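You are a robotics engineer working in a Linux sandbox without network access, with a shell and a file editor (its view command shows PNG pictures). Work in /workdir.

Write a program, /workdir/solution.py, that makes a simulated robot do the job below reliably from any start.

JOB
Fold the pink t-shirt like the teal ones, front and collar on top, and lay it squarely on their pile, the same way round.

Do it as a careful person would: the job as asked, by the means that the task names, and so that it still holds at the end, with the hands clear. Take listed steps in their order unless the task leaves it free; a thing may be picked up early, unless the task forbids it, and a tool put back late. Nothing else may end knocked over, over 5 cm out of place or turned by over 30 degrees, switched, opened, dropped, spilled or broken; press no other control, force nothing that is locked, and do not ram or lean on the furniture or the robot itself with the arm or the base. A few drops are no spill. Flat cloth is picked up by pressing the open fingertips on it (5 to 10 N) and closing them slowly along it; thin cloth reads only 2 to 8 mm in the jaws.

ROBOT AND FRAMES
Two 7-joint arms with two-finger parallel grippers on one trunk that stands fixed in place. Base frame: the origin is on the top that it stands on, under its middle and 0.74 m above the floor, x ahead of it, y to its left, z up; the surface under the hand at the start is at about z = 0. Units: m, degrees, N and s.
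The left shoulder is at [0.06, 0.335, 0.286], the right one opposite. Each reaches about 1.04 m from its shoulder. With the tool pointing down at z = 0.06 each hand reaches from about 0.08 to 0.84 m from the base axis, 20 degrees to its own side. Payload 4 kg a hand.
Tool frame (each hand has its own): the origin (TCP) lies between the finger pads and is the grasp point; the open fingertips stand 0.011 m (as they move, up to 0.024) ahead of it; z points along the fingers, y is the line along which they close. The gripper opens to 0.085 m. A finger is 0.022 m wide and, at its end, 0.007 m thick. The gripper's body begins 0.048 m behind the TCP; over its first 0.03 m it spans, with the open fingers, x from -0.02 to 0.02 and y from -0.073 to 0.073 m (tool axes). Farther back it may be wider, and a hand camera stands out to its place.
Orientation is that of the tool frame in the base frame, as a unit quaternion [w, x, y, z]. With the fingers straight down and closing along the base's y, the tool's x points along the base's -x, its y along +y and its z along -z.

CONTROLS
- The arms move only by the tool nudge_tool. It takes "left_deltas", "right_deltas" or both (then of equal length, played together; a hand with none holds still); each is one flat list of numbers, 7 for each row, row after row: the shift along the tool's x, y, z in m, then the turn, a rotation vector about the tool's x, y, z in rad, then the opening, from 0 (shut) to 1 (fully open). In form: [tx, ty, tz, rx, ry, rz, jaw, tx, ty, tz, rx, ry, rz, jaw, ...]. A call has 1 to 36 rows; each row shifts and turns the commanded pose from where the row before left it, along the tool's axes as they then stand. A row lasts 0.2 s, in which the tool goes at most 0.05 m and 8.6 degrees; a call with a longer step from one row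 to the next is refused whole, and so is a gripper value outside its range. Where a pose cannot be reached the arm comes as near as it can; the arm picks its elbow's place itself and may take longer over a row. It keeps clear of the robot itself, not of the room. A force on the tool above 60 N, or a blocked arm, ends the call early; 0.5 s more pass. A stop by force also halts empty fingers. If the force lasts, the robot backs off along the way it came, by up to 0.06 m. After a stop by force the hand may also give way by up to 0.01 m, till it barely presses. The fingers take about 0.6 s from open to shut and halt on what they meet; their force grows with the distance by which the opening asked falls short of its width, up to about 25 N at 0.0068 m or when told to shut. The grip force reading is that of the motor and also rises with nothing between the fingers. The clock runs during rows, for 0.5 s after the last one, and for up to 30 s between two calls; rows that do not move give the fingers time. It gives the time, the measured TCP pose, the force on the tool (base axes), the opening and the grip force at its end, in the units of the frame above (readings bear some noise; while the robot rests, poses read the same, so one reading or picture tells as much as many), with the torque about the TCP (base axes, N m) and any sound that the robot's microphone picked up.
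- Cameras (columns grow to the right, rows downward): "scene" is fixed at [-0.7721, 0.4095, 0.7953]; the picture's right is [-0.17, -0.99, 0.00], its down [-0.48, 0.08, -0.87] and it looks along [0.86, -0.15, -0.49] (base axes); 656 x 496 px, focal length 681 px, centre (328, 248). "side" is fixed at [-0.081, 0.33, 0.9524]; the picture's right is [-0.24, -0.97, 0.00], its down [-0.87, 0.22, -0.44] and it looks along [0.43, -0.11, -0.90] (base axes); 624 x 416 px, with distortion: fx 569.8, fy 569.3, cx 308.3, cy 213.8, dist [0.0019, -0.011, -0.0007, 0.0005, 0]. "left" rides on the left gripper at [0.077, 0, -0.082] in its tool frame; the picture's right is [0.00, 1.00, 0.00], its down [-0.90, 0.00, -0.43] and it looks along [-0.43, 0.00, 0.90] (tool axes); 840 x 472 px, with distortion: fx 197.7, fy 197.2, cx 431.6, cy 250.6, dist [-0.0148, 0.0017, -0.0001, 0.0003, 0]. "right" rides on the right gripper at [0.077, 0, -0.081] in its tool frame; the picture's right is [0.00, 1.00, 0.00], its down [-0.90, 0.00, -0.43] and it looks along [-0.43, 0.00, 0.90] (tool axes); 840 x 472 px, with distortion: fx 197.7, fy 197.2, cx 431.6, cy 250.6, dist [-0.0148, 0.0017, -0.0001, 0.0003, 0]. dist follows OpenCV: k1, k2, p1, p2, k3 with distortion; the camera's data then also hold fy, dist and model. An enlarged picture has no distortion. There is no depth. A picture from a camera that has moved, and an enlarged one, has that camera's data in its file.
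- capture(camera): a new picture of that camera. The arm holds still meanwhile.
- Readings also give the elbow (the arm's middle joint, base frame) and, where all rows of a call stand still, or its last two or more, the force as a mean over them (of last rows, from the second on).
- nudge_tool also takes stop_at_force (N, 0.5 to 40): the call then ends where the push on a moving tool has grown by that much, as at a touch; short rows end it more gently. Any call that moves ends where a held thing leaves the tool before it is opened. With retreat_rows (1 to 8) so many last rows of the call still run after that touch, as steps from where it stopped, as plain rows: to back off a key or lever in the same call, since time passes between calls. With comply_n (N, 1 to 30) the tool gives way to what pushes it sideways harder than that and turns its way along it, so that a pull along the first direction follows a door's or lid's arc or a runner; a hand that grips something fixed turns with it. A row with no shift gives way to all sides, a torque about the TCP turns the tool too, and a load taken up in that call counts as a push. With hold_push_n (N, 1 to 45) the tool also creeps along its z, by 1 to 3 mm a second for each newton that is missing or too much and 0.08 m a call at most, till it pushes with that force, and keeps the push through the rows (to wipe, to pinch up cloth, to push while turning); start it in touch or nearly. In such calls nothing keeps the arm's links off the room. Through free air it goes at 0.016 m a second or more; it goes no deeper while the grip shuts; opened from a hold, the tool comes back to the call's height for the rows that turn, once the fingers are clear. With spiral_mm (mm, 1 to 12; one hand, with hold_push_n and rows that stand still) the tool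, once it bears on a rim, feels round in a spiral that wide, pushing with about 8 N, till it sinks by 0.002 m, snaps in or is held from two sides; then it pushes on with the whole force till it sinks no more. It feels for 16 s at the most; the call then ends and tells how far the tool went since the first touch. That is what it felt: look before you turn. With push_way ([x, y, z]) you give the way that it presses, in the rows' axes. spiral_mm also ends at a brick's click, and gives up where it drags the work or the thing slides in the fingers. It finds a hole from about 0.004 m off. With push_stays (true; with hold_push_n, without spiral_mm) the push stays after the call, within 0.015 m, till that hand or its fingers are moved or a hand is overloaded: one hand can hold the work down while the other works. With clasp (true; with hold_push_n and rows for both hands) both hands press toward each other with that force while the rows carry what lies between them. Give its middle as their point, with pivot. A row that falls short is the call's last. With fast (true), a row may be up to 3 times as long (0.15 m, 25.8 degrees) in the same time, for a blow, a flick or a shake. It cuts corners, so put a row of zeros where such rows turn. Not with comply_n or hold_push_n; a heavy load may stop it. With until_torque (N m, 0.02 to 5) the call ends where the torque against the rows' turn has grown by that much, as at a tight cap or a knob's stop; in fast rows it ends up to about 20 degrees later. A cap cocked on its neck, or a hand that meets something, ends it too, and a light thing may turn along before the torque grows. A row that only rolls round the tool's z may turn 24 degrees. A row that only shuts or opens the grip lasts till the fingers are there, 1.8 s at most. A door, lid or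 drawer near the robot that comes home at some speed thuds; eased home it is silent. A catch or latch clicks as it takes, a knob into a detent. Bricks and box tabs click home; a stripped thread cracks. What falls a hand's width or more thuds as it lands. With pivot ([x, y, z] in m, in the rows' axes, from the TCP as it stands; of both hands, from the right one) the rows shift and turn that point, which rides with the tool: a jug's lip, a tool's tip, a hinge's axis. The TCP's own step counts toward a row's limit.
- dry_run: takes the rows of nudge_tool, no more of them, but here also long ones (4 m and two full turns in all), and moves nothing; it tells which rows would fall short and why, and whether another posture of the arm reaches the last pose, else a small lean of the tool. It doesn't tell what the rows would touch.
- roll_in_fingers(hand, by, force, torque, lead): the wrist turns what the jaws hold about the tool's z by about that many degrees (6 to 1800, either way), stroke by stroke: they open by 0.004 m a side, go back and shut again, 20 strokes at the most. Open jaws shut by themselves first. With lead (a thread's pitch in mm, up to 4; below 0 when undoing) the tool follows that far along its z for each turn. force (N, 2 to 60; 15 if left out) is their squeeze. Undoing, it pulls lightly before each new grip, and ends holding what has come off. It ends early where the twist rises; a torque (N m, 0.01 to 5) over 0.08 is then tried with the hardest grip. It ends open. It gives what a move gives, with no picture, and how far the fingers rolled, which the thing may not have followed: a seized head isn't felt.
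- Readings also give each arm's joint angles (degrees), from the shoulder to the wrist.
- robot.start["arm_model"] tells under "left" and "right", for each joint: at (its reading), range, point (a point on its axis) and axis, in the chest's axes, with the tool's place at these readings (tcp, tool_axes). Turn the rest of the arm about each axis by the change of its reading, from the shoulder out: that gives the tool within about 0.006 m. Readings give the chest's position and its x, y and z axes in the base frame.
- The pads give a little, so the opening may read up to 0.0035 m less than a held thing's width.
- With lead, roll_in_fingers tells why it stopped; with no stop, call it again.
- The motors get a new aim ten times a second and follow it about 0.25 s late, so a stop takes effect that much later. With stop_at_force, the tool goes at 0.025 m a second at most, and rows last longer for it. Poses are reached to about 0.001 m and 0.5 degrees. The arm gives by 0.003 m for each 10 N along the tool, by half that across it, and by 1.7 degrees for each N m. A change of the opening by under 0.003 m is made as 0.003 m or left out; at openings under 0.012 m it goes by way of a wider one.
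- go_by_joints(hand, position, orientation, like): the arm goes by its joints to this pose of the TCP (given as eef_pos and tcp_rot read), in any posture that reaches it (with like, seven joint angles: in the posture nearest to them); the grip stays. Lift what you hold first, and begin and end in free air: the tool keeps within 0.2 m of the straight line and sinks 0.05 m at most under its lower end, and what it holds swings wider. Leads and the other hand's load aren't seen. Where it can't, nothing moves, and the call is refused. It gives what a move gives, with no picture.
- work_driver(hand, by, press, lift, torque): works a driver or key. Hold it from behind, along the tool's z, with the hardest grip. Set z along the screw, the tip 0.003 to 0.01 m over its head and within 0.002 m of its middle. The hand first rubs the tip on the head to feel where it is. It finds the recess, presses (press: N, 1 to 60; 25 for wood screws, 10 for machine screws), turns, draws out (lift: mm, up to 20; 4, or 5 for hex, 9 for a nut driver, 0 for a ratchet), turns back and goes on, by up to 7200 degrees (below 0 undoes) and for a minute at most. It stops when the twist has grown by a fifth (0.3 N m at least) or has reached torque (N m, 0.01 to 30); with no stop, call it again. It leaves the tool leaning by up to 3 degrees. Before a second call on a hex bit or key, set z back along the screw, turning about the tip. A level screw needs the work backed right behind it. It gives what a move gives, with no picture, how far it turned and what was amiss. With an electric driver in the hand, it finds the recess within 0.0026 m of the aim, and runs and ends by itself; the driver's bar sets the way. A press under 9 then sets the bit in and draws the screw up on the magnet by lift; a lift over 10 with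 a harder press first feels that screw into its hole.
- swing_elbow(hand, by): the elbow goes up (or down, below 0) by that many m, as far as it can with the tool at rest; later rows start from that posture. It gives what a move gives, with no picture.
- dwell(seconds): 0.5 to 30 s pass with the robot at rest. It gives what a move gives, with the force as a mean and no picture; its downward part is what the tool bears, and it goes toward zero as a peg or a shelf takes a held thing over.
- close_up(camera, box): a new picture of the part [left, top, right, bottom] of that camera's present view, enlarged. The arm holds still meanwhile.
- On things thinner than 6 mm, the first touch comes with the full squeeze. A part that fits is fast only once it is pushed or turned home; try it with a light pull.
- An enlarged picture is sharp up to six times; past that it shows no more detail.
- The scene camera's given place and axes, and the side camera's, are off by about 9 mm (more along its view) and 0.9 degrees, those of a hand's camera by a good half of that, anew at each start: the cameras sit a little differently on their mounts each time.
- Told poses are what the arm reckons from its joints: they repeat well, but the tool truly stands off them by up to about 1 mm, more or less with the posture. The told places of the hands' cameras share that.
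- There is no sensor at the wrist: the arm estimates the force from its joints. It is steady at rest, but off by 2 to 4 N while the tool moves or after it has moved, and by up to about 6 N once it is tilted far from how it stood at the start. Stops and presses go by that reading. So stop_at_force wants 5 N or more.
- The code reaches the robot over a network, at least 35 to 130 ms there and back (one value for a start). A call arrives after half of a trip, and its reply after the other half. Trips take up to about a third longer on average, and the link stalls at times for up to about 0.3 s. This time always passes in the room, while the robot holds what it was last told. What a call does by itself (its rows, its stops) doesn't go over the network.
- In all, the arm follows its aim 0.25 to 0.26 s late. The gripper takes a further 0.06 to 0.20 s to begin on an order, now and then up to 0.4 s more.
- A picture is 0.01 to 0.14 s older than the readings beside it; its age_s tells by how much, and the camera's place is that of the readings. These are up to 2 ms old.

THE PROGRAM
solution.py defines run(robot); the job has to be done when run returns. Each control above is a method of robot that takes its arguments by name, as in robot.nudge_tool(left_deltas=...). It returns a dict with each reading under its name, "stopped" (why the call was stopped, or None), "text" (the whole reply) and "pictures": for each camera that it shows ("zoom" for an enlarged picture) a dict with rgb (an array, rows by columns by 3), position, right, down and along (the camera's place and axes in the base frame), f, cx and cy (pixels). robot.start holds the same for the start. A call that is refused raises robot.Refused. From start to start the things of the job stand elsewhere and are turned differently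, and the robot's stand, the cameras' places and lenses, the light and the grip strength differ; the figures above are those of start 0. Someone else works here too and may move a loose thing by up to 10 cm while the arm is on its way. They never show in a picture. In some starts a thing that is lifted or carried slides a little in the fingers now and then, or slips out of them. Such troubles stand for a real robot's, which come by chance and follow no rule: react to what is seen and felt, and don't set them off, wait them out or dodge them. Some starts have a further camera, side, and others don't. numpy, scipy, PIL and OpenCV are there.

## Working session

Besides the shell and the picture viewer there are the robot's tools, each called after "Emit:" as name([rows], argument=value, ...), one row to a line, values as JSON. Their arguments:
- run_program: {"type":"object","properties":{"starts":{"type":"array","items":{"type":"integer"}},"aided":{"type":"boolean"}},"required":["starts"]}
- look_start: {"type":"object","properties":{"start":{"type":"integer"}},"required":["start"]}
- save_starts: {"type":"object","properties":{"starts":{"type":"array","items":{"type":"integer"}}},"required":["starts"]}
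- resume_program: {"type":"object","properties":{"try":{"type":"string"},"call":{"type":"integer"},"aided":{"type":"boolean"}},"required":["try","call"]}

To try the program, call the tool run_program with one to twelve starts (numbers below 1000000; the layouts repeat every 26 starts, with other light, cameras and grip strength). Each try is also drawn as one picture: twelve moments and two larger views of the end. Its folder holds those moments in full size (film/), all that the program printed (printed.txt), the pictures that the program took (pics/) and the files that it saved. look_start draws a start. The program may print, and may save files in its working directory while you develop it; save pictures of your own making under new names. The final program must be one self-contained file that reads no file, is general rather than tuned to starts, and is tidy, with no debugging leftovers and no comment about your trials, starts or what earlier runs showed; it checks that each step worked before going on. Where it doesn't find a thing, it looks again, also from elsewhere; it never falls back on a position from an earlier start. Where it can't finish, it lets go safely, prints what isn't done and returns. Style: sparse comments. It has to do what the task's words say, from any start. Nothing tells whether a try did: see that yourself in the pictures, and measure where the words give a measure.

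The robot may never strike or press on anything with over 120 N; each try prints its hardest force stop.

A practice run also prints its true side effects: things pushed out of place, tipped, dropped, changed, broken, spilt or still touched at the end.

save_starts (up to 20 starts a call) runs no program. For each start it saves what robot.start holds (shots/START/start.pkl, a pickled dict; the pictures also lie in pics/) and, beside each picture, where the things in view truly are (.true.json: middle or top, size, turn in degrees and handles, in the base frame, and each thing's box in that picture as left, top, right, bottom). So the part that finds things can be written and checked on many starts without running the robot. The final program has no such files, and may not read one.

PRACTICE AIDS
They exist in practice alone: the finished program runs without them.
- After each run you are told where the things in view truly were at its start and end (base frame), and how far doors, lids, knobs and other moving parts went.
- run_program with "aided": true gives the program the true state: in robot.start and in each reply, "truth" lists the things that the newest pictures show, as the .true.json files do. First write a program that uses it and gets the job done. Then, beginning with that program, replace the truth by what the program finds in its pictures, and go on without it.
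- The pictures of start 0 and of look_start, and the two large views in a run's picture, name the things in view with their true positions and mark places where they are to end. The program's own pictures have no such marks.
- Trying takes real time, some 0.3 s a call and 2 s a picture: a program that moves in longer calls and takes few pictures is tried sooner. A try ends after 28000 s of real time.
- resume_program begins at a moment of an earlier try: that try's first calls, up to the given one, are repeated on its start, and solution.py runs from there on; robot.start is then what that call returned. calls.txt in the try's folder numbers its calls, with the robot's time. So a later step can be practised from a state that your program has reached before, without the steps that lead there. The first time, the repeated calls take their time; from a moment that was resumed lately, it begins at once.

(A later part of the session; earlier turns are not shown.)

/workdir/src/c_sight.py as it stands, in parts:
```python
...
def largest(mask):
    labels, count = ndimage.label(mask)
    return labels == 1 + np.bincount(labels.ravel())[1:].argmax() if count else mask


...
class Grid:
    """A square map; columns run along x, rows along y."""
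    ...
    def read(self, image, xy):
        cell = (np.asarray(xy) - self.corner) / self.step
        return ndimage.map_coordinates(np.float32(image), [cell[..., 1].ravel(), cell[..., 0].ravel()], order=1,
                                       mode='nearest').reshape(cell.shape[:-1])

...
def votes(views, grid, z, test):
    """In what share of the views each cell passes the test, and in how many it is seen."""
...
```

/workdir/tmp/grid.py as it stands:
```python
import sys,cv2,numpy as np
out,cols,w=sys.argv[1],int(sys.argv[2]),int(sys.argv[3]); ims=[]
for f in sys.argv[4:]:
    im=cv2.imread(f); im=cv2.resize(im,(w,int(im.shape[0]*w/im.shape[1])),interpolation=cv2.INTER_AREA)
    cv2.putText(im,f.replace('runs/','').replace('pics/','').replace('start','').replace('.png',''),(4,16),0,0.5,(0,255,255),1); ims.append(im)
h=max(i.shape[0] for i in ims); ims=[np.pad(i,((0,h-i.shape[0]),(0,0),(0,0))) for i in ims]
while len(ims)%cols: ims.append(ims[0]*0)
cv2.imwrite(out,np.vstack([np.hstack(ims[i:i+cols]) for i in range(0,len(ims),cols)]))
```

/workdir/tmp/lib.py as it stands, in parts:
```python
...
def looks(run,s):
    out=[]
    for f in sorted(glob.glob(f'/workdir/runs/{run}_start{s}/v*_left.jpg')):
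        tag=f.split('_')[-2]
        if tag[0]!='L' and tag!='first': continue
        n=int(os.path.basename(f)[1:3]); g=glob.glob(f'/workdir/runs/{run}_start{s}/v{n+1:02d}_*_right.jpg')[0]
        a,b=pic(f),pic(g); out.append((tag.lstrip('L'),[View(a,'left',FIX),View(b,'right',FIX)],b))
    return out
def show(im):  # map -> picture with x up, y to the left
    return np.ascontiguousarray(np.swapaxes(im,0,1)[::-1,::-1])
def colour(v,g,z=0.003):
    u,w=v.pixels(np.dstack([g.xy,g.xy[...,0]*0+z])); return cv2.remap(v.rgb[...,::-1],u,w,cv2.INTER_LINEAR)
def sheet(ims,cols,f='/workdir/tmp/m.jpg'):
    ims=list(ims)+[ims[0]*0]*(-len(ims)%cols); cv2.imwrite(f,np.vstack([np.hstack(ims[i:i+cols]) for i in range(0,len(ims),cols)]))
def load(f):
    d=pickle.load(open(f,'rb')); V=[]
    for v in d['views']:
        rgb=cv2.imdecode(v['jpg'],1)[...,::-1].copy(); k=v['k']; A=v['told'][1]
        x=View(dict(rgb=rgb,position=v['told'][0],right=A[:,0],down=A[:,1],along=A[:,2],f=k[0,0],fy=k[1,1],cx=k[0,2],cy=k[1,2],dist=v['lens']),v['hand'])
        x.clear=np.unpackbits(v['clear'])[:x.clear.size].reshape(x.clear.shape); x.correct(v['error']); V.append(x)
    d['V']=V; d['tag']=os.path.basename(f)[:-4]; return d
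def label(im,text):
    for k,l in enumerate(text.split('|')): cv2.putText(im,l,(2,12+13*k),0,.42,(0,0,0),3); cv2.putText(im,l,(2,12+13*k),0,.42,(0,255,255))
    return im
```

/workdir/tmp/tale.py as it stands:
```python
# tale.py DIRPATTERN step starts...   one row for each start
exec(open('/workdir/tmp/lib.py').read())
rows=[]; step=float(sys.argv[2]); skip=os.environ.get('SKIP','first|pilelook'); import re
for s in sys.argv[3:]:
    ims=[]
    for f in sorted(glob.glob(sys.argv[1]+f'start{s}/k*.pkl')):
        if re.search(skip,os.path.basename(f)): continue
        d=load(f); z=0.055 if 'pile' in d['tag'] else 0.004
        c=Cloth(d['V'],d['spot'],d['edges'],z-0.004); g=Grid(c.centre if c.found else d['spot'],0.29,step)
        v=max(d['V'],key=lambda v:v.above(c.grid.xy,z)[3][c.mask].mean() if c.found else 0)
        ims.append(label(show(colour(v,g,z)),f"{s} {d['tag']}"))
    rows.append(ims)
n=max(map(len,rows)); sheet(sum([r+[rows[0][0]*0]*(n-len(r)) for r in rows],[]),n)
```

Emit:
run_program(starts=[2])

```text
start 2: the program ran to its end; ended at 67 s after 30 calls; force stops 0; side effects: none; picture: runs/012_start2/film.png
truly, at the start (base frame, m): pink t-shirt middle [0.282, -0.033, 0.028], its own corners (two of the hem, then the upper outer ends) [[0.346, -0.049, 0.002], [0.314, 0.038, 0.002], [0.283, 0.064, 0.001], [0.329, -0.114, 0.001]], the middle of its top edge [0.181, -0.015, 0.002], 20% lying open; folded teal t-shirt middle [0.284, 0.344, 0.031], turned 84.0 degrees; folded teal t-shirt middle [0.274, 0.347, 0.01], turned 82.0 degrees
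truly, at the end (base frame, m): pink t-shirt middle [0.324, -0.287, 0.012], its own corners (two of the hem, then the upper outer ends) [[0.344, -0.179, 0.002], [0.447, -0.134, 0.009], [0.167, -0.171, 0.008], [0.426, -0.305, 0.001]], the middle of its top edge [0.19, -0.33, 0.002], 42% lying open
not flat
```

```bash
cd /workdir; rm tmp/smoke; cat runs/012_start2/log.txt; ls runs/012_start2; SKIP=zzz python3 tmp/tale.py runs/012_ 0.002 2
```

```text
[24|54] pile [0.283, 0.343, 3.06] 0.0037242174 1.497 | o [85.3, 85.3] tip [[0.234, 0.376, 0.318], [0.315, 0.212, 0.24]] F [[-1, 0, -1], [0, 1, 0]] q3 [0.8, -1.6] None
[26|61] pile [0.283, 0.34, 3.058] 0.0025926477 2.285 | o [85.3, 85.3] tip [[0.223, 0.383, 0.398], [0.303, 0.218, 0.318]] F [[-1, 1, -2], [1, -1, -1]] q3 [-0.1, -1.9] None
[33|78] state 0.288 0.197 0.0 [0.162, -0.071, 0.027, -0.02, -0.017, 0.004] False corner [0.0, 0.0] line [0.0, 0.0] | o [85.3, 85.3] tip [[0.299, 0.161, 0.238], [0.302, -0.161, 0.239]] F [[0, 0, 0], [0, 1, 0]] q3 [1.5, 3.8] None
[33|80] heap plan 8.551 2.861 0.058 [0.3, -0.36, 4.712] [[0.345, -0.105], [0.189, -0.011]] 0.27 | o [85.3, 85.3] tip [[0.299, 0.161, 0.238], [0.302, -0.161, 0.239]] F [[0, 0, 0], [0, 1, 0]] q3 [1.5, 3.8] None
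[46|211] pinched | o [4.0, 2.3] tip [[0.186, -0.009, 0.009], [0.341, -0.101, 0.006]] F [[0, 1, 7], [0, 0, 7]] q3 [-7.6, 2.9] None
[50|283] up True | o [3.6, 2.1] tip [[0.199, 0.201, 0.446], [0.398, 0.201, 0.445]] F [[0, 0, -1], [-1, 0, -1]] q3 [3.7, -2.5] None
[53|315] taut | o [3.6, 2.1] tip [[0.17, 0.202, 0.445], [0.422, 0.202, 0.445]] F [[4, 1, -1], [-4, 0, -1]] q3 [-0.4, -2.8] stopped in row 10 (left hand): the force on the tool changed by as much as was asked; the commanded pose now lies on the row's line, as far along as the tool got
[53|322] stretched 0.243 | o [3.6, 2.1] tip [[0.175, 0.2, 0.446], [0.419, 0.201, 0.445]] F [[1, 2, 0], [-2, 0, -1]] q3 [0.2, -2.8] None
[59|380] laid True | o [3.6, 2.1] tip [[0.179, -0.359, 0.012], [0.423, -0.36, 0.013]] F [[1, 1, 0], [-1, 2, 0]] q3 [-16.2, 5.1] None
calls.txt
film
film.png
k01_first.pkl
k02_first.pkl
k03_first.pkl
k04_start.pkl
k05_heap.pkl
log.txt
pics
printed.txt
solution.pyTraceback (most recent call last):
  File "/workdir/tmp/tale.py", line 9, in <module>
    c=Cloth(d['V'],d['spot'],d['edges'],z-0.004); g=Grid(c.centre if c.found else d['spot'],0.29,step)
  File "<string>", line 774, in __init__
  File "<string>", line 573, in __init__
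IndexError: too many indices for array: array is 0-dimensional, but 1 were indexed
```

View /workdir/runs/012_start2/film.png

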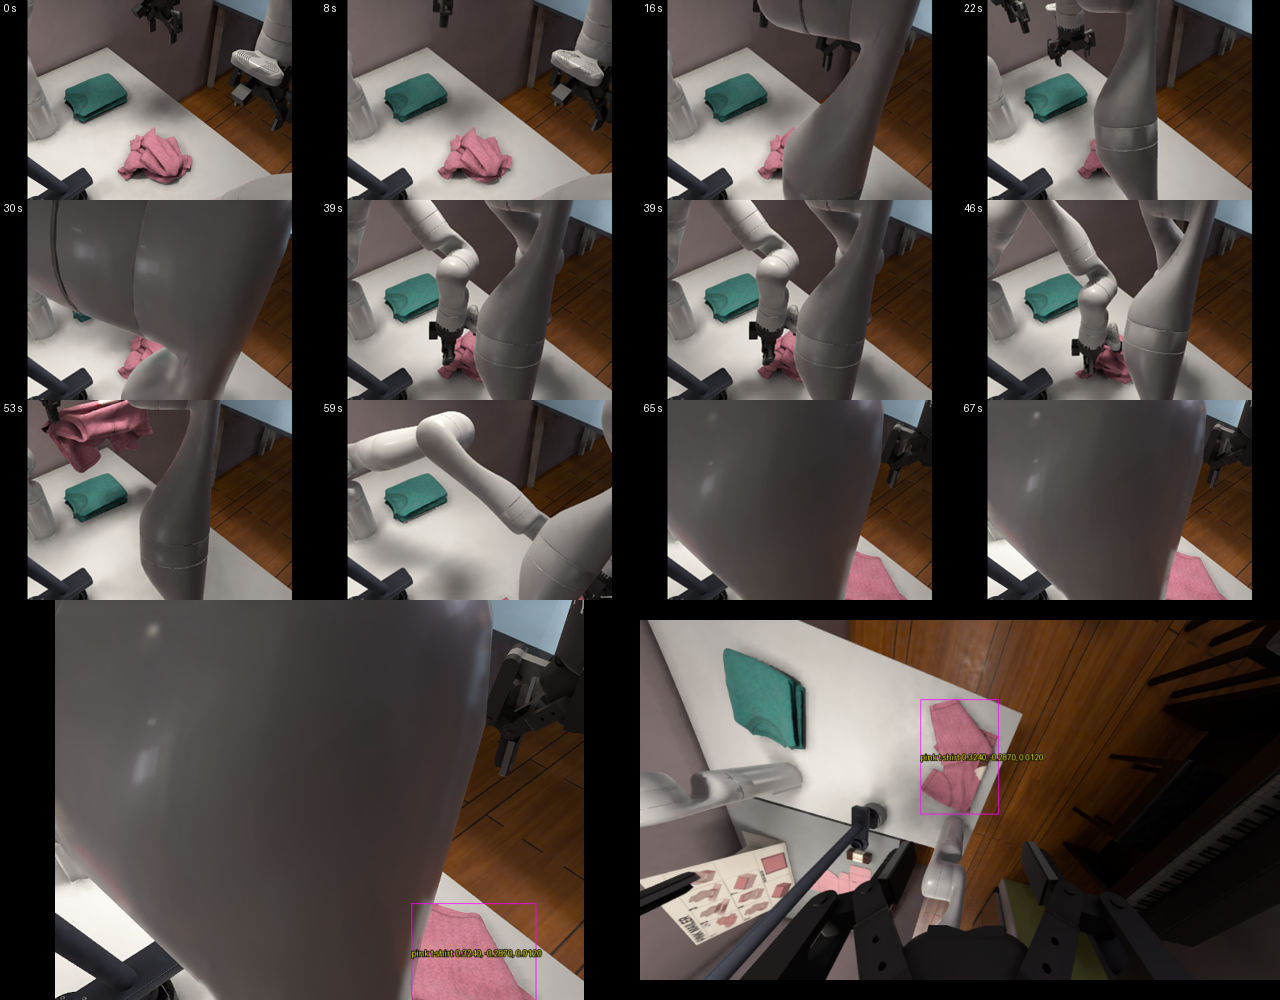

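```bash
cd /workdir; cat > tmp/t12.py <<'E'
exec(open('/workdir/tmp/lib.py').read())
ims=[]
for f in sorted(glob.glob('runs/012_start2/k0[345]*.pkl')):
    d=load(f); print(f,[v.rgb.shape for v in d['V']],[v.k[0,0] for v in d['V']])
    c=d['spot'] if '03' not in f else d['pile'][:2]
    g=Grid(c,0.2 if '05' not in f else 0.3,0.001 if '05' not in f else 0.0015)
    r=[show(colour(v,g,0.004 if '03' not in f else 0.04)) for v in d['V']]
    r=[cv2.resize(x,(400,400)) for x in r]
    ims+=r+[r[0]*0]*(3-len(r))
sheet(ims,3)
E
python3 tmp/t12.py
```

```text
runs/012_start2/k03_first.pkl [(475, 840, 3), (475, 840, 3)] [np.float64(399.0), np.float64(343.0)]
runs/012_start2/k04_start.pkl [(475, 840, 3), (475, 840, 3), (475, 840, 3)] [np.float64(364.7), np.float64(362.2), np.float64(391.1)]
runs/012_start2/k05_heap.pkl [(475, 840, 3), (475, 840, 3)] [np.float64(368.9), np.float64(364.1)]
```

View /workdir/tmp/m.jpg

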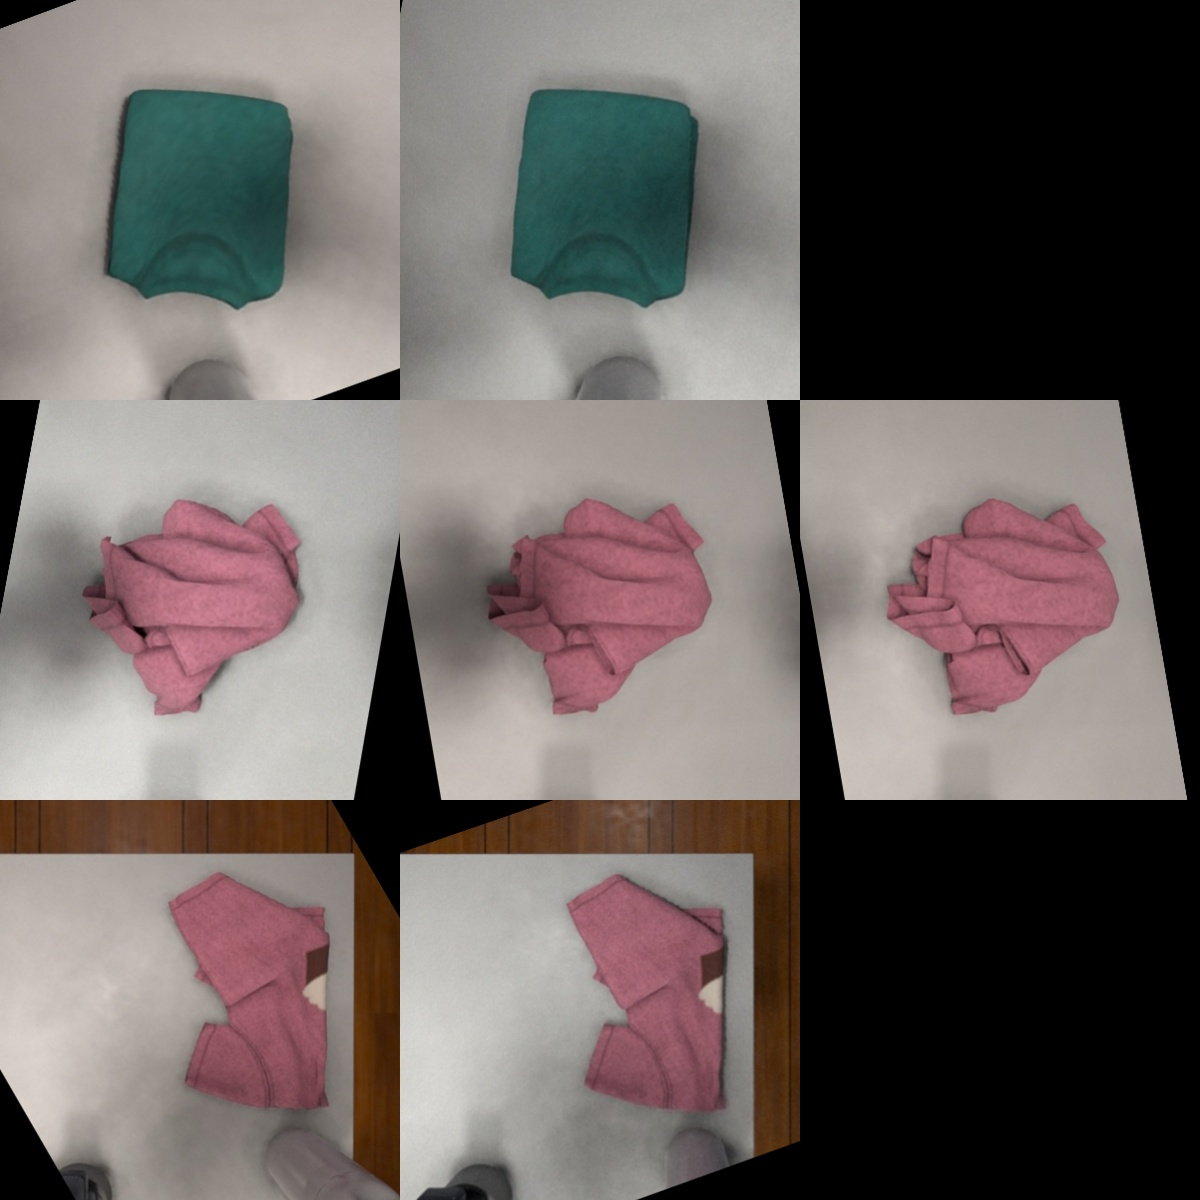

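```bash
cd /workdir; cat > tmp/t12b.py <<'E'
exec(open('/workdir/tmp/lib.py').read())
ims=[]
for s in (1,2,4,5,7,13,14,17,19,21,23,24):
    L=looks('011',s)
    tag,V,b=L[1]
    g=Grid((0.28,0),0.6,0.006)
    sh,_=votes(V,g,0.004,is_pink); m=largest(sh>0.6); c=g.xy[m].mean(0)
    g=Grid(c,0.27,0.0018)
    ims.append(label(show(colour(V[0],g)),f'{s} {tag}'))
sheet(ims,4)
E
python3 tmp/t12b.py; grep -h -m3 -E "pinch|stretch|taut|lay" runs/011_start{1,2,4,5}/log.txt | cut -c1-220
```

```text
[32.4|172] heap pinched True | o [6.8, 3.1] tip [[0.105, -0.029, 0.008], [0.286, -0.095, 0.006]] F [[-1, -1, 7], [1, 0, 8]] q3 [-1.8, -0.3] None
[41.2|382] taut | o [6.0, 3.1] tip [[0.151, -0.466, 0.433], [0.423, -0.459, 0.432]] F [[0, -3, 2], [0, -2, -1]] q3 [10.2, -2.1] stopped in row 12 (left hand): the arm was blocked (arm near the other arm); the commanded p
[42.1|399] heap stretched 0.261 | o [6.0, 3.1] tip [[0.156, -0.466, 0.433], [0.417, -0.459, 0.432]] F [[-2, -2, 2], [0, -3, -1]] q3 [10.0, -1.9] None
[35.3|188] heap pinched True | o [4.8, 3.2] tip [[0.185, -0.011, 0.007], [0.347, -0.113, 0.006]] F [[1, 1, 7], [1, 1, 8]] q3 [-5.5, -0.7] None
[41.6|347] taut | o [4.4, 3.2] tip [[0.125, -0.402, 0.434], [0.366, -0.46, 0.434]] F [[0, 0, -2], [-1, 0, 1]] q3 [-4.7, 31.4] stopped in row 9 (left hand): the arm was blocked (arm near the other arm); the commanded pose
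[42.4|361] heap stretched 0.236 | o [4.4, 3.2] tip [[0.131, -0.403, 0.434], [0.361, -0.459, 0.434]] F [[-1, 1, -1], [0, -1, 0]] q3 [-4.8, 30.8] None
[40.5|346] heap pinched True | o [7.2, 3.9] tip [[0.201, 0.002, 0.006], [0.358, -0.103, 0.008]] F [[0, 3, 9], [-2, 1, 8]] q3 [-0.2, -6.4] None
[50.2|531] taut | o [4.8, 2.4] tip [[0.267, 0.249, 0.432], [-0.015, 0.165, 0.432]] F [[-2, 0, -1], [1, 0, 0]] q3 [36.9, -32.8] stopped in row 15 (right hand): the force on the tool changed by as much as was asked; the co
[51.0|538] heap stretched 0.282 | o [4.8, 2.4] tip [[0.262, 0.248, 0.431], [-0.008, 0.167, 0.432]] F [[1, 1, -1], [-2, 0, 1]] q3 [35.6, -32.5] None
[37.8|272] heap pinched True | o [4.8, 3.6] tip [[0.16, -0.112, 0.006], [0.333, -0.194, 0.006]] F [[-1, 0, 7], [1, -1, 7]] q3 [-1.6, -2.2] None
[44.6|436] taut | o [4.3, 3.6] tip [[0.128, -0.403, 0.432], [0.368, -0.46, 0.434]] F [[-2, -1, -2], [-1, 0, -1]] q3 [1.6, 25.2] stopped in row 10 (left hand): the arm was blocked (arm near the other arm); the commanded p
[45.5|451] heap stretched 0.235 | o [4.3, 3.6] tip [[0.133, -0.404, 0.432], [0.362, -0.458, 0.434]] F [[-1, -1, -1], [0, -1, -1]] q3 [1.6, 24.8] None
```

View /workdir/tmp/m.jpg

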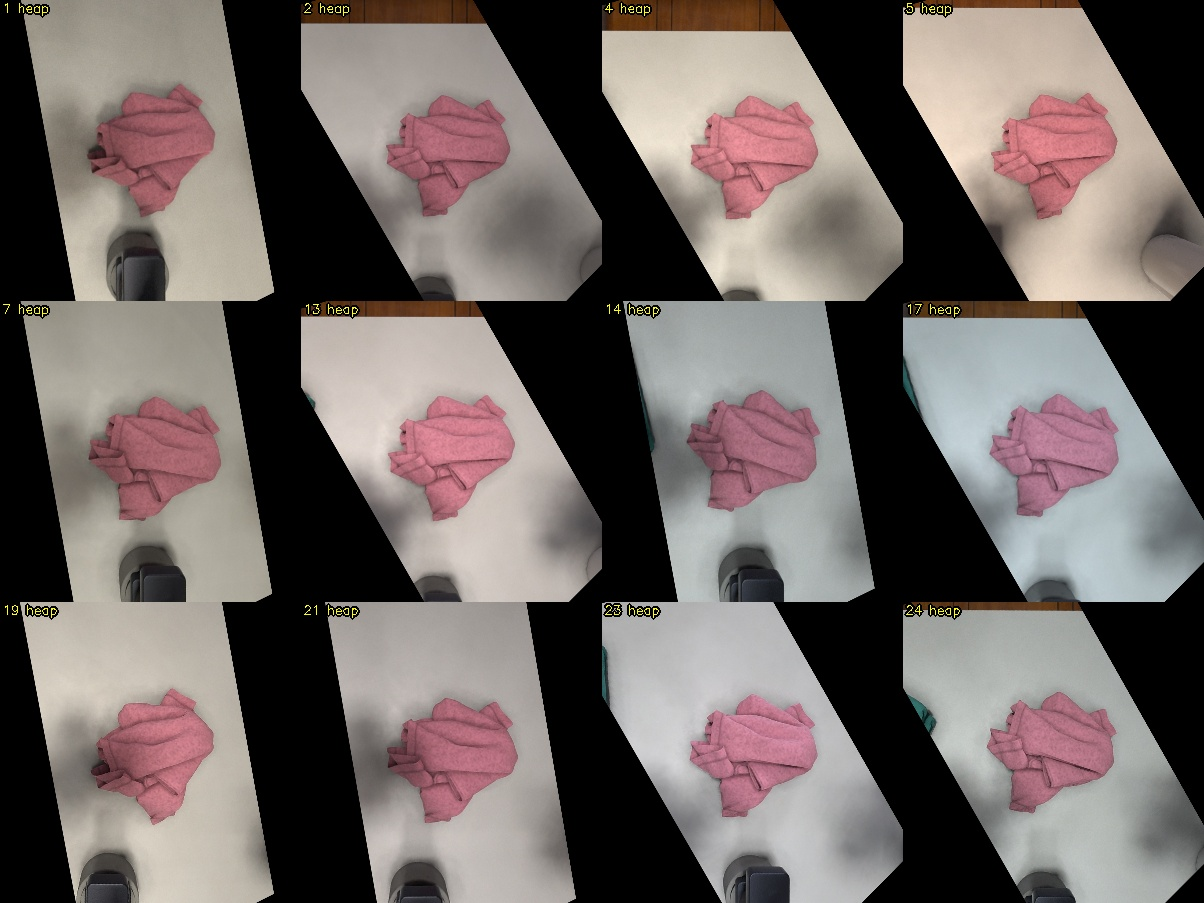

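```bash
cd /workdir; sed -i 's/L\[1\]/L[2]/' tmp/t12b.py; python3 tmp/t12b.py; grep -h -m1 -E "heap stretched" runs/011_start{1,2,4,5,7,13,14,17,19,21,23,24}/log.txt | cut -c1-120
```

```text
[42.1|399] heap stretched 0.261 | o [6.0, 3.1] tip [[0.156, -0.466, 0.433], [0.417, -0.459, 0.432]] F [[-2, -2, 2], [0, 
[42.4|361] heap stretched 0.236 | o [4.4, 3.2] tip [[0.131, -0.403, 0.434], [0.361, -0.459, 0.434]] F [[-1, 1, -1], [0, 
[51.0|538] heap stretched 0.282 | o [4.8, 2.4] tip [[0.262, 0.248, 0.431], [-0.008, 0.167, 0.432]] F [[1, 1, -1], [-2, 0
[45.5|451] heap stretched 0.235 | o [4.3, 3.6] tip [[0.133, -0.404, 0.432], [0.362, -0.458, 0.434]] F [[-1, -1, -1], [0,
[44.6|429] heap stretched 0.506 | o [4.1, 4.1] tip [[0.182, 0.204, 0.297], [-0.068, -0.236, 0.299]] F [[-5, -8, 0], [5, 
[53.0|586] heap stretched 0.487 | o [3.9, 3.1] tip [[-0.034, 0.178, 0.296], [-0.034, -0.309, 0.298]] F [[0, -2, 1], [1, 
[46.1|446] heap stretched 0.508 | o [2.9, 3.3] tip [[0.606, 0.06, 0.299], [0.115, 0.19, 0.3]] F [[-7, 2, 0], [7, -2, 2]]
[43.5|442] heap stretched 0.251 | o [3.9, 3.6] tip [[0.179, -0.436, 0.433], [0.43, -0.429, 0.434]] F [[1, 0, 1], [1, 0, 
[45.5|463] heap stretched 0.474 | o [3.2, 3.2] tip [[0.053, 0.224, 0.297], [0.052, -0.249, 0.297]] F [[0, -4, 0], [3, 0,
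[44.9|487] heap stretched 0.232 | o [4.8, 3.2] tip [[0.137, -0.406, 0.432], [0.363, -0.459, 0.433]] F [[-2, -1, -2], [1,
```

View /workdir/tmp/m.jpg

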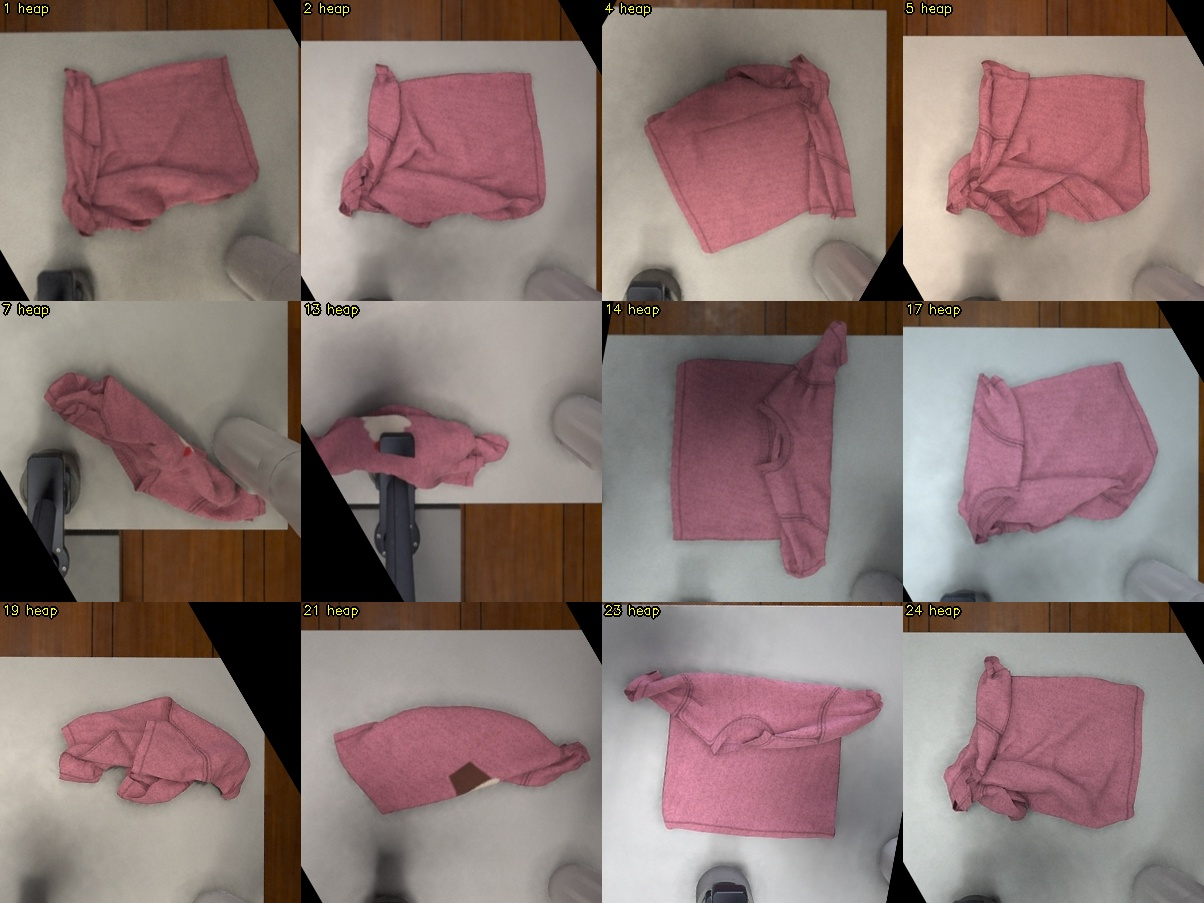

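```bash
cd /workdir; grep -n "def \|heap" runs/011_start2/solution.py | tail -50; head -12 runs/011_start2/log.txt | cut -c1-200; ls runs/012_start2/film; cat runs/012_start2/calls.txt | cut -c1-150
```

```text
332:    def rows(self, poses, jaw=None):
336:    def follow(self, poses, jaw=None, **options):
339:    def shift(self, moves, speed=0.04, jaw=None, **options):
342:    def straighten(self, hand, q=None):
357:    def travel(self, goal, jaw=None):
395:def by_hand(steps):
399:def part(poses, first, last=None):
403:def bar(centre, angle, span, z, slack=30, **how):
408:def natural(angle):
412:def lift_steps(grips, centre, angle, span, height, floor=0.0):
423:    def __init__(self, robot):
430:    def vantage(self, points):
451:    def hover(self, poses, width, hands=HANDS):
455:    def pinch(self, poses, width, hands=HANDS, thick=0.004, drift=None, count=None, push=7):
470:    def carry(self, poses):
482:    def stretch(self, most):
493:    def let_go(self, sweep=None, width=0.04):
502:    def note(self, *words):
513:def place(pts, pose):
519:def local(pts, pose):
524:    def __init__(s, robot, n):
529:    def note(s, *a):
534:    def take(s, rep):
538:    def snap(s, tag, *cams):
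542:    def save(s, name, p):
546:    def look(s, tag, centre=None, size=0.27):
556:    def room(s, p):
562:    def best(s, options, n=6): return s.planner.choose(options, n)
563:    def fold_options(s, pose, sgn, hem, cuff, jaws='u', k=0.8, w=0.092, width=0.035, short=False):
575:    def placements(s):
591:    def spread(s, tag, grips, marks, known=True, width=0.035, thick=0.004, shake=False, count=None):
594:        def options():
621:    def line(s, tag, grip, jaws, width=0.04):
622:        def options():
631:    def pose_now(s):
637:    def grip_pts(s, name):
647:    def side_folds(s, jaws, k, sweep, width):
664:    def zlay(s, pose, width=0.04):
666:        def options():
679:    def half(s, pose, width=0.04):
681:        def options():
689:    def transfer(s, pose, floor=0.0, width=0.04):
691:        def options():
703:#        heap     final lays      jaws k   sweep width  end
709:def run(robot):
711:    heap, lays, jaws, k, sweep, width, end = VARIANTS[n % 26]; lays = list(lays)
718:    s.spots = s.placements(); s.look('heap', size=0.16)
722:    names = {'cs3': ('c', 's3'), 's3s2': ('s3', 's2'), 'cs2': ('c', 's2'), 'c': ('c',), 's3': ('s3',)}[heap.strip('!')]
723:    if len(names) == 2: s.spread('heap', [tips[x] for x in names], [marks[x] for x in names], False, 0.04, 0.006, '!' in heap)
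724:    else: s.line('heap', tips[names[0]], heading(tips[names[0]] - c) + np.pi / 2)
[16.2|28] placements [(np.float64(0.9), [0.27, -0.14, 5.76]), (np.float64(1.5), [0.29, -0.14, 1.83]), (np.float64(1.5), [0.28, -0.12, 6.02]), (np.float64(1.7), [0.28, -0.12, 4.45]), (np.float64(1.9), 
[22.4|41] look heap True {'own_corners': [[0.346, -0.049, 0.002], [0.314, 0.038, 0.002], [0.283, 0.064, 0.001], [0.329, -0.114, 0.001]], 'neck': [0.181, -0.015, 0.002], 'lies_open': 0.2, 'top_z': 0.07
[22.4|43] heap plan 15.63 1.983 angle 166.783 drag 0.03 hang 0.416 span 0.233 [0.29, -0.14, 1.833] 1 | o [85.3, 85.3] tip [[0.224, 0.094, 0.238], [0.225, -0.07, 0.319]] F [[-1, 1, 0], [2, 1, 0]] q3 [-
[35.3|188] heap pinched True | o [4.8, 3.2] tip [[0.185, -0.011, 0.007], [0.347, -0.113, 0.006]] F [[1, 1, 7], [1, 1, 8]] q3 [-5.5, -0.7] None
[39.4|304] heap up True | o [4.4, 3.2] tip [[0.15, -0.408, 0.433], [0.34, -0.455, 0.434]] F [[-1, 2, -2], [0, -1, 0]] q3 [-4.9, 29.4] None
[41.6|347] taut | o [4.4, 3.2] tip [[0.125, -0.402, 0.434], [0.366, -0.46, 0.434]] F [[0, 0, -2], [-1, 0, 1]] q3 [-4.7, 31.4] stopped in row 9 (left hand): the arm was blocked (arm near the other arm)
[42.4|361] heap stretched 0.236 | o [4.4, 3.2] tip [[0.131, -0.403, 0.434], [0.361, -0.459, 0.434]] F [[-1, 1, -1], [0, -1, 0]] q3 [-4.8, 30.8] None
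[42.4|363] hang {'own_corners': [[0.402, -0.479, 0.15], [0.188, -0.366, 0.073], [0.112, -0.393, 0.256], [0.348, -0.459, 0.419]], 'neck': [0.133, -0.403, 0.434]} | o [4.4, 3.2] tip [[0.131, -0.403, 0.4
[47.6|463] heap laid True | o [4.4, 3.2] tip [[0.233, 0.028, 0.013], [0.462, -0.023, 0.013]] F [[-1, -2, 3], [1, 0, 0]] q3 [-9.9, 7.9] None
[55.5|498] look heap True {'own_corners': [[0.45, -0.291, 0.004], [0.215, -0.272, 0.002], [0.188, -0.093, 0.001], [0.442, -0.037, 0.013]], 'neck': [0.235, 0.031, 0.017], 'lies_open': 0.58, 'top_z': 0.
[55.5|498] state False True [[0.116, -0.237], [-0.116, -0.193], [-0.123, -0.012], [0.136, 0.016]] | o [85.3, 84.8] tip [[0.233, -0.015, 0.458], [0.309, -0.268, 0.458]] F [[0, 1, 0], [1, 0, 0]] q3 [-8.
[55.5|500] side0 plan 12.233 0.166 angle 17.231 drag 0.12 hang 0.425 span 0.285 [0.27, -0.14, 0.524] -1 | o [85.3, 84.8] tip [[0.233, -0.015, 0.458], [0.309, -0.268, 0.458]] F [[0, 1, 0], [1, 0, 0]] q
00_0s.png
01_8s.png
02_16s.png
03_22s.png
04_30s.png
05_39s.png
06_39s.png
07_46s.png
08_53s.png
09_59s.png
10_65s.png
11_67s.png
1 8.4 s go_by_joints
2 16.2 s go_by_joints
3 16.2 s capture
4 16.3 s capture
5 20.2 s nudge_tool
6 22.1 s go_by_joints
7 24.3 s go_by_joints
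8 24.3 s close_up
9 24.4 s close_up
10 26.0 s nudge_tool
11 26.1 s close_up
12 26.1 s close_up
13 30.0 s nudge_tool
14 31.9 s go_by_joints
15 31.9 s close_up
16 32.0 s close_up
17 33.0 s nudge_tool
18 33.0 s close_up
19 39.5 s nudge_tool
20 40.4 s nudge_tool
21 45.8 s nudge_tool
22 50.1 s nudge_tool
23 52.6 s nudge_tool
24 53.3 s nudge_tool
25 58.9 s nudge_tool
26 62.2 s nudge_tool
27 65.0 s nudge_tool
28 66.9 s go_by_joints
29 67.0 s close_up
30 67.0 s close_up
```

```bash
cd /workdir; sed -n '412,420p;591,620p;702,745p' runs/011_start2/solution.py | cut -c1-260; python3 tmp/grid.py tmp/g.jpg 2 600 runs/012_start2/film/07_46s.png runs/012_start2/film/08_53s.png
```

```text
def lift_steps(grips, centre, angle, span, height, floor=0.0):
    """From a pinch at the grips (left, right) up to hanging at centre."""
    c0, a0, s0 = np.mean(grips, 0), natural(heading(grips[0] - grips[1])), dist(*grips)
    steps = [bar(c0, a0, s0, floor, 0, level=True), bar(c0, a0, s0, floor + 0.12)]
    count = max(2, int(np.ceil(abs(angle - a0) / 0.8)))
    for t in np.arange(1, count + 1) / count:
        steps.append(bar(c0 + (centre - c0) * t ** 1.3, a0 + (angle - a0) * t, s0 + (span - s0) * t, 0.12 + (height - 0.12) * t ** 0.5, 45))
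    return steps

    def spread(s, tag, grips, marks, known=True, width=0.035, thick=0.004, shake=False, count=None):
        grips, marks = np.array(grips), np.array(marks); span = dist(*marks)
        out = unit(perp(marks[0] - marks[1])); out *= np.sign(out @ marks.mean(0)); hang = ((marks.mean(0) - SHAPE) @ out).max() - width / 2
        def options():
            for c, pose in s.spots:
                for o in (1, -1):
                    ends = place(marks, pose)[::o]; E = ends.mean(0); d = place(out, pose) - pose[:2]; a = natural(heading(ends[0] - ends[1]))
                    E = E - d * width / 2
                    for drag in (0.12, 0.09, 0.06, 0.03):
                        S = E - d * (hang + drag); things, edge = s.room(S + np.outer([-0.12, 0, 0.12], along(a)))
                        if things.min() > -0.01 and edge.min() > -0.03: break
                    s0 = max(min(dist(*grips), span), 0.8 * span) if known else dist(*grips)
                    steps = lift_steps(grips[::o], S, a, s0, min(hang + 0.02, 0.5)); n = len(steps)
                    steps += [bar(S, a, span + 0.06 * (not known), min(hang + 0.02, 0.5), 45)]
                    steps += [bar(S + (E - S) * t, a, span, z, speed=0.03, slack=sl) for t, z, sl in ((0.1, hang - 0.02, 45), (0.5, hang * 0.5, 45), (0.92, 0.045, 15), (1, 0.012, 15))]
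                    yield c * known + (0.12 - drag) * 40 + sum(over(abs(x - np.pi / 2), 1.9) for x in (a, natural(heading(grips[::o][0] - grips[::o][1])))) * 20, steps, (n, a, drag, pose, o)
        cost, worst, poses, (n, a, drag, pose, o) = s.best(options())
        s.note(tag, 'plan', cost, worst, 'angle', np.degrees(a), 'drag', drag, 'hang', hang, 'span', span, pose, o)
        s.hover(poses, width); ok = s.pinch(poses, width, thick=thick, count=count); s.note(tag, 'pinched', ok)
        if not any(s.holds(h) for h in HANDS): s.let_go(); return False
        ok = s.carry(part(poses, 1, n)); s.note(tag, 'up', ok)
        got = s.stretch(span + (0.01 * ('side' not in tag) if known else 0.1)); s.note(tag, 'stretched', got)
        if shake:
            d = at(perp(along(a)), 0); rows = {h: [(s.pose(h)[0] + d * x, s.pose(h)[1], 0) for x in (0.06, -0.06, 0.06, -0.06, 0, 0)] for h in HANDS}
            s.play(rows, fast=True); s.note('shaken')
        s.snap(tag + 'hang', 'scene'); s.note('hang', {k: s.pink[k] for k in ('own_corners', 'neck')})
        for h, sg in zip(HANDS, (1, -1)):
            for p in poses[h][n:]: p['p'] = p['p'] + sg * at(along(a), 0) * (got - span) / 2
        ok = s.carry(part(poses, n + 1)); s.note(tag, 'laid', ok); s.let_go(); s.look(tag, pose[:2], 0.3)
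        return ok

#        heap     final lays      jaws k   sweep width  end
VARIANTS = {1: ('cs3', ['hem'], 'u', 0.8, 0.02, 0.035, 'z'), 2: ('cs3', ['side'], 'v', 0.8, 0.01, 0.035, 'z'), 4: ('cs3', ['side', 'sh'], 'u', 0.6, 0.02, 0.025, 'c'),
            5: ('cs3', ['side', 'side'], 'm', 0.8, 0.02, 0.03, 'z'), 7: ('s3s2', ['hem'], 'u', 1.0, 0.0, 0.03, 'z'), 13: ('s3s2', ['hem'], 'v', 0.6, 0.0, 0.03, 'c'),
            14: ('s3s2', ['hem', 'sh'], 'd', 0.8, 0.02, 0.035, 'z'), 17: ('cs3', ['side'], 'u', 0.8, 0.03, 0.03, 'z'), 19: ('c', ['hem'], 'm', 0.8, 0.02, 0.035, 'z'),
            21: ('s3', ['hem'], 'd', 0.8, 0.02, 0.03, 'c'), 23: ('s3s2', ['hem'], 'v', 1.0, 0.02, 0.025, 'z'), 24: ('cs3!', ['hem'], 'm', 0.6, 0.02, 0.03, 'c')}

def run(robot):
    n = int(os.getcwd().split('start')[-1])
    heap, lays, jaws, k, sweep, width, end = VARIANTS[n % 26]; lays = list(lays)
    s = Exp(robot, n % 26)
    s.closing, s.jitter = {1: (7, 0.0015), 2: (2, 0.0004), 4: (3, 0.0004), 5: (1, 0.0004), 7: (4, 0.0015), 13: (2, 0.0004), 14: (3, 0.0015), 17: (4, 0.0004), 19: (7, 0.003), 21: (3, 0.0004), 23: (2, 0.0004), 24: (4, 0.0004)}[n % 26]
    goal = {h: s.arm[h].solve(at((0.33, y), 0.42), facing(-2.5 * y, -0.2)) for h, y in zip(HANDS, (0.16, -0.16))}
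    for h in sorted(HANDS, key=lambda h: abs(s.tip(h)[1])): s.straighten(h, goal[h])
    s.snap('first', 'left', 'right')
    if s.pile is None: s.pile = np.array([0.28, 0.3, 3.14])
    s.spots = s.placements(); s.look('heap', size=0.16)
    c = np.array(s.pink['centre'][:2]); hp = np.r_[c, heading(np.array(s.pink['neck'][:2]) - c)]
    tips = dict(c=place(np.array([0.005, 0.10]), hp), s3=place(np.array([-0.070, -0.078]), hp), s2=place(np.array([0.097, 0.022]), hp))
    marks = dict(c=K['neck'], s3=K['cuff'], s2=K['cuff'] * M)
    names = {'cs3': ('c', 's3'), 's3s2': ('s3', 's2'), 'cs2': ('c', 's2'), 'c': ('c',), 's3': ('s3',)}[heap.strip('!')]
    if len(names) == 2: s.spread('heap', [tips[x] for x in names], [marks[x] for x in names], False, 0.04, 0.006, '!' in heap)
    else: s.line('heap', tips[names[0]], heading(tips[names[0]] - c) + np.pi / 2)
    if os.path.exists('/workdir/tmp/smoke'): return
    for i in range(5):
        pose, l, body, down = s.pose_now(); cs = np.array(s.pink['own_corners'])
        s.note('state', body, down, l)
        if not lays and body and down: break
        if i == 4 or time.time() - s.t0 > 1400: break
        name = lays[0] if lays else 'hem'
        if name == 'sh' and not body: name = 'hem'
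        if name == 'hem' and dist(cs[0], cs[1]) < 0.26: name = 'cuffs' if dist(cs[2], cs[3]) > 0.33 else 'side'
        if lays and name == lays[0]: lays.pop(0)
        s.spread(f'{name}{i}', *s.grip_pts(name))
    if not body: print('not flat'); return
    pose = s.side_folds(jaws, k, sweep, width)
    if end == 'z': s.zlay(pose)
    else: s.transfer(s.half(pose))
    print('done', round(time.time() - s.t0))
```

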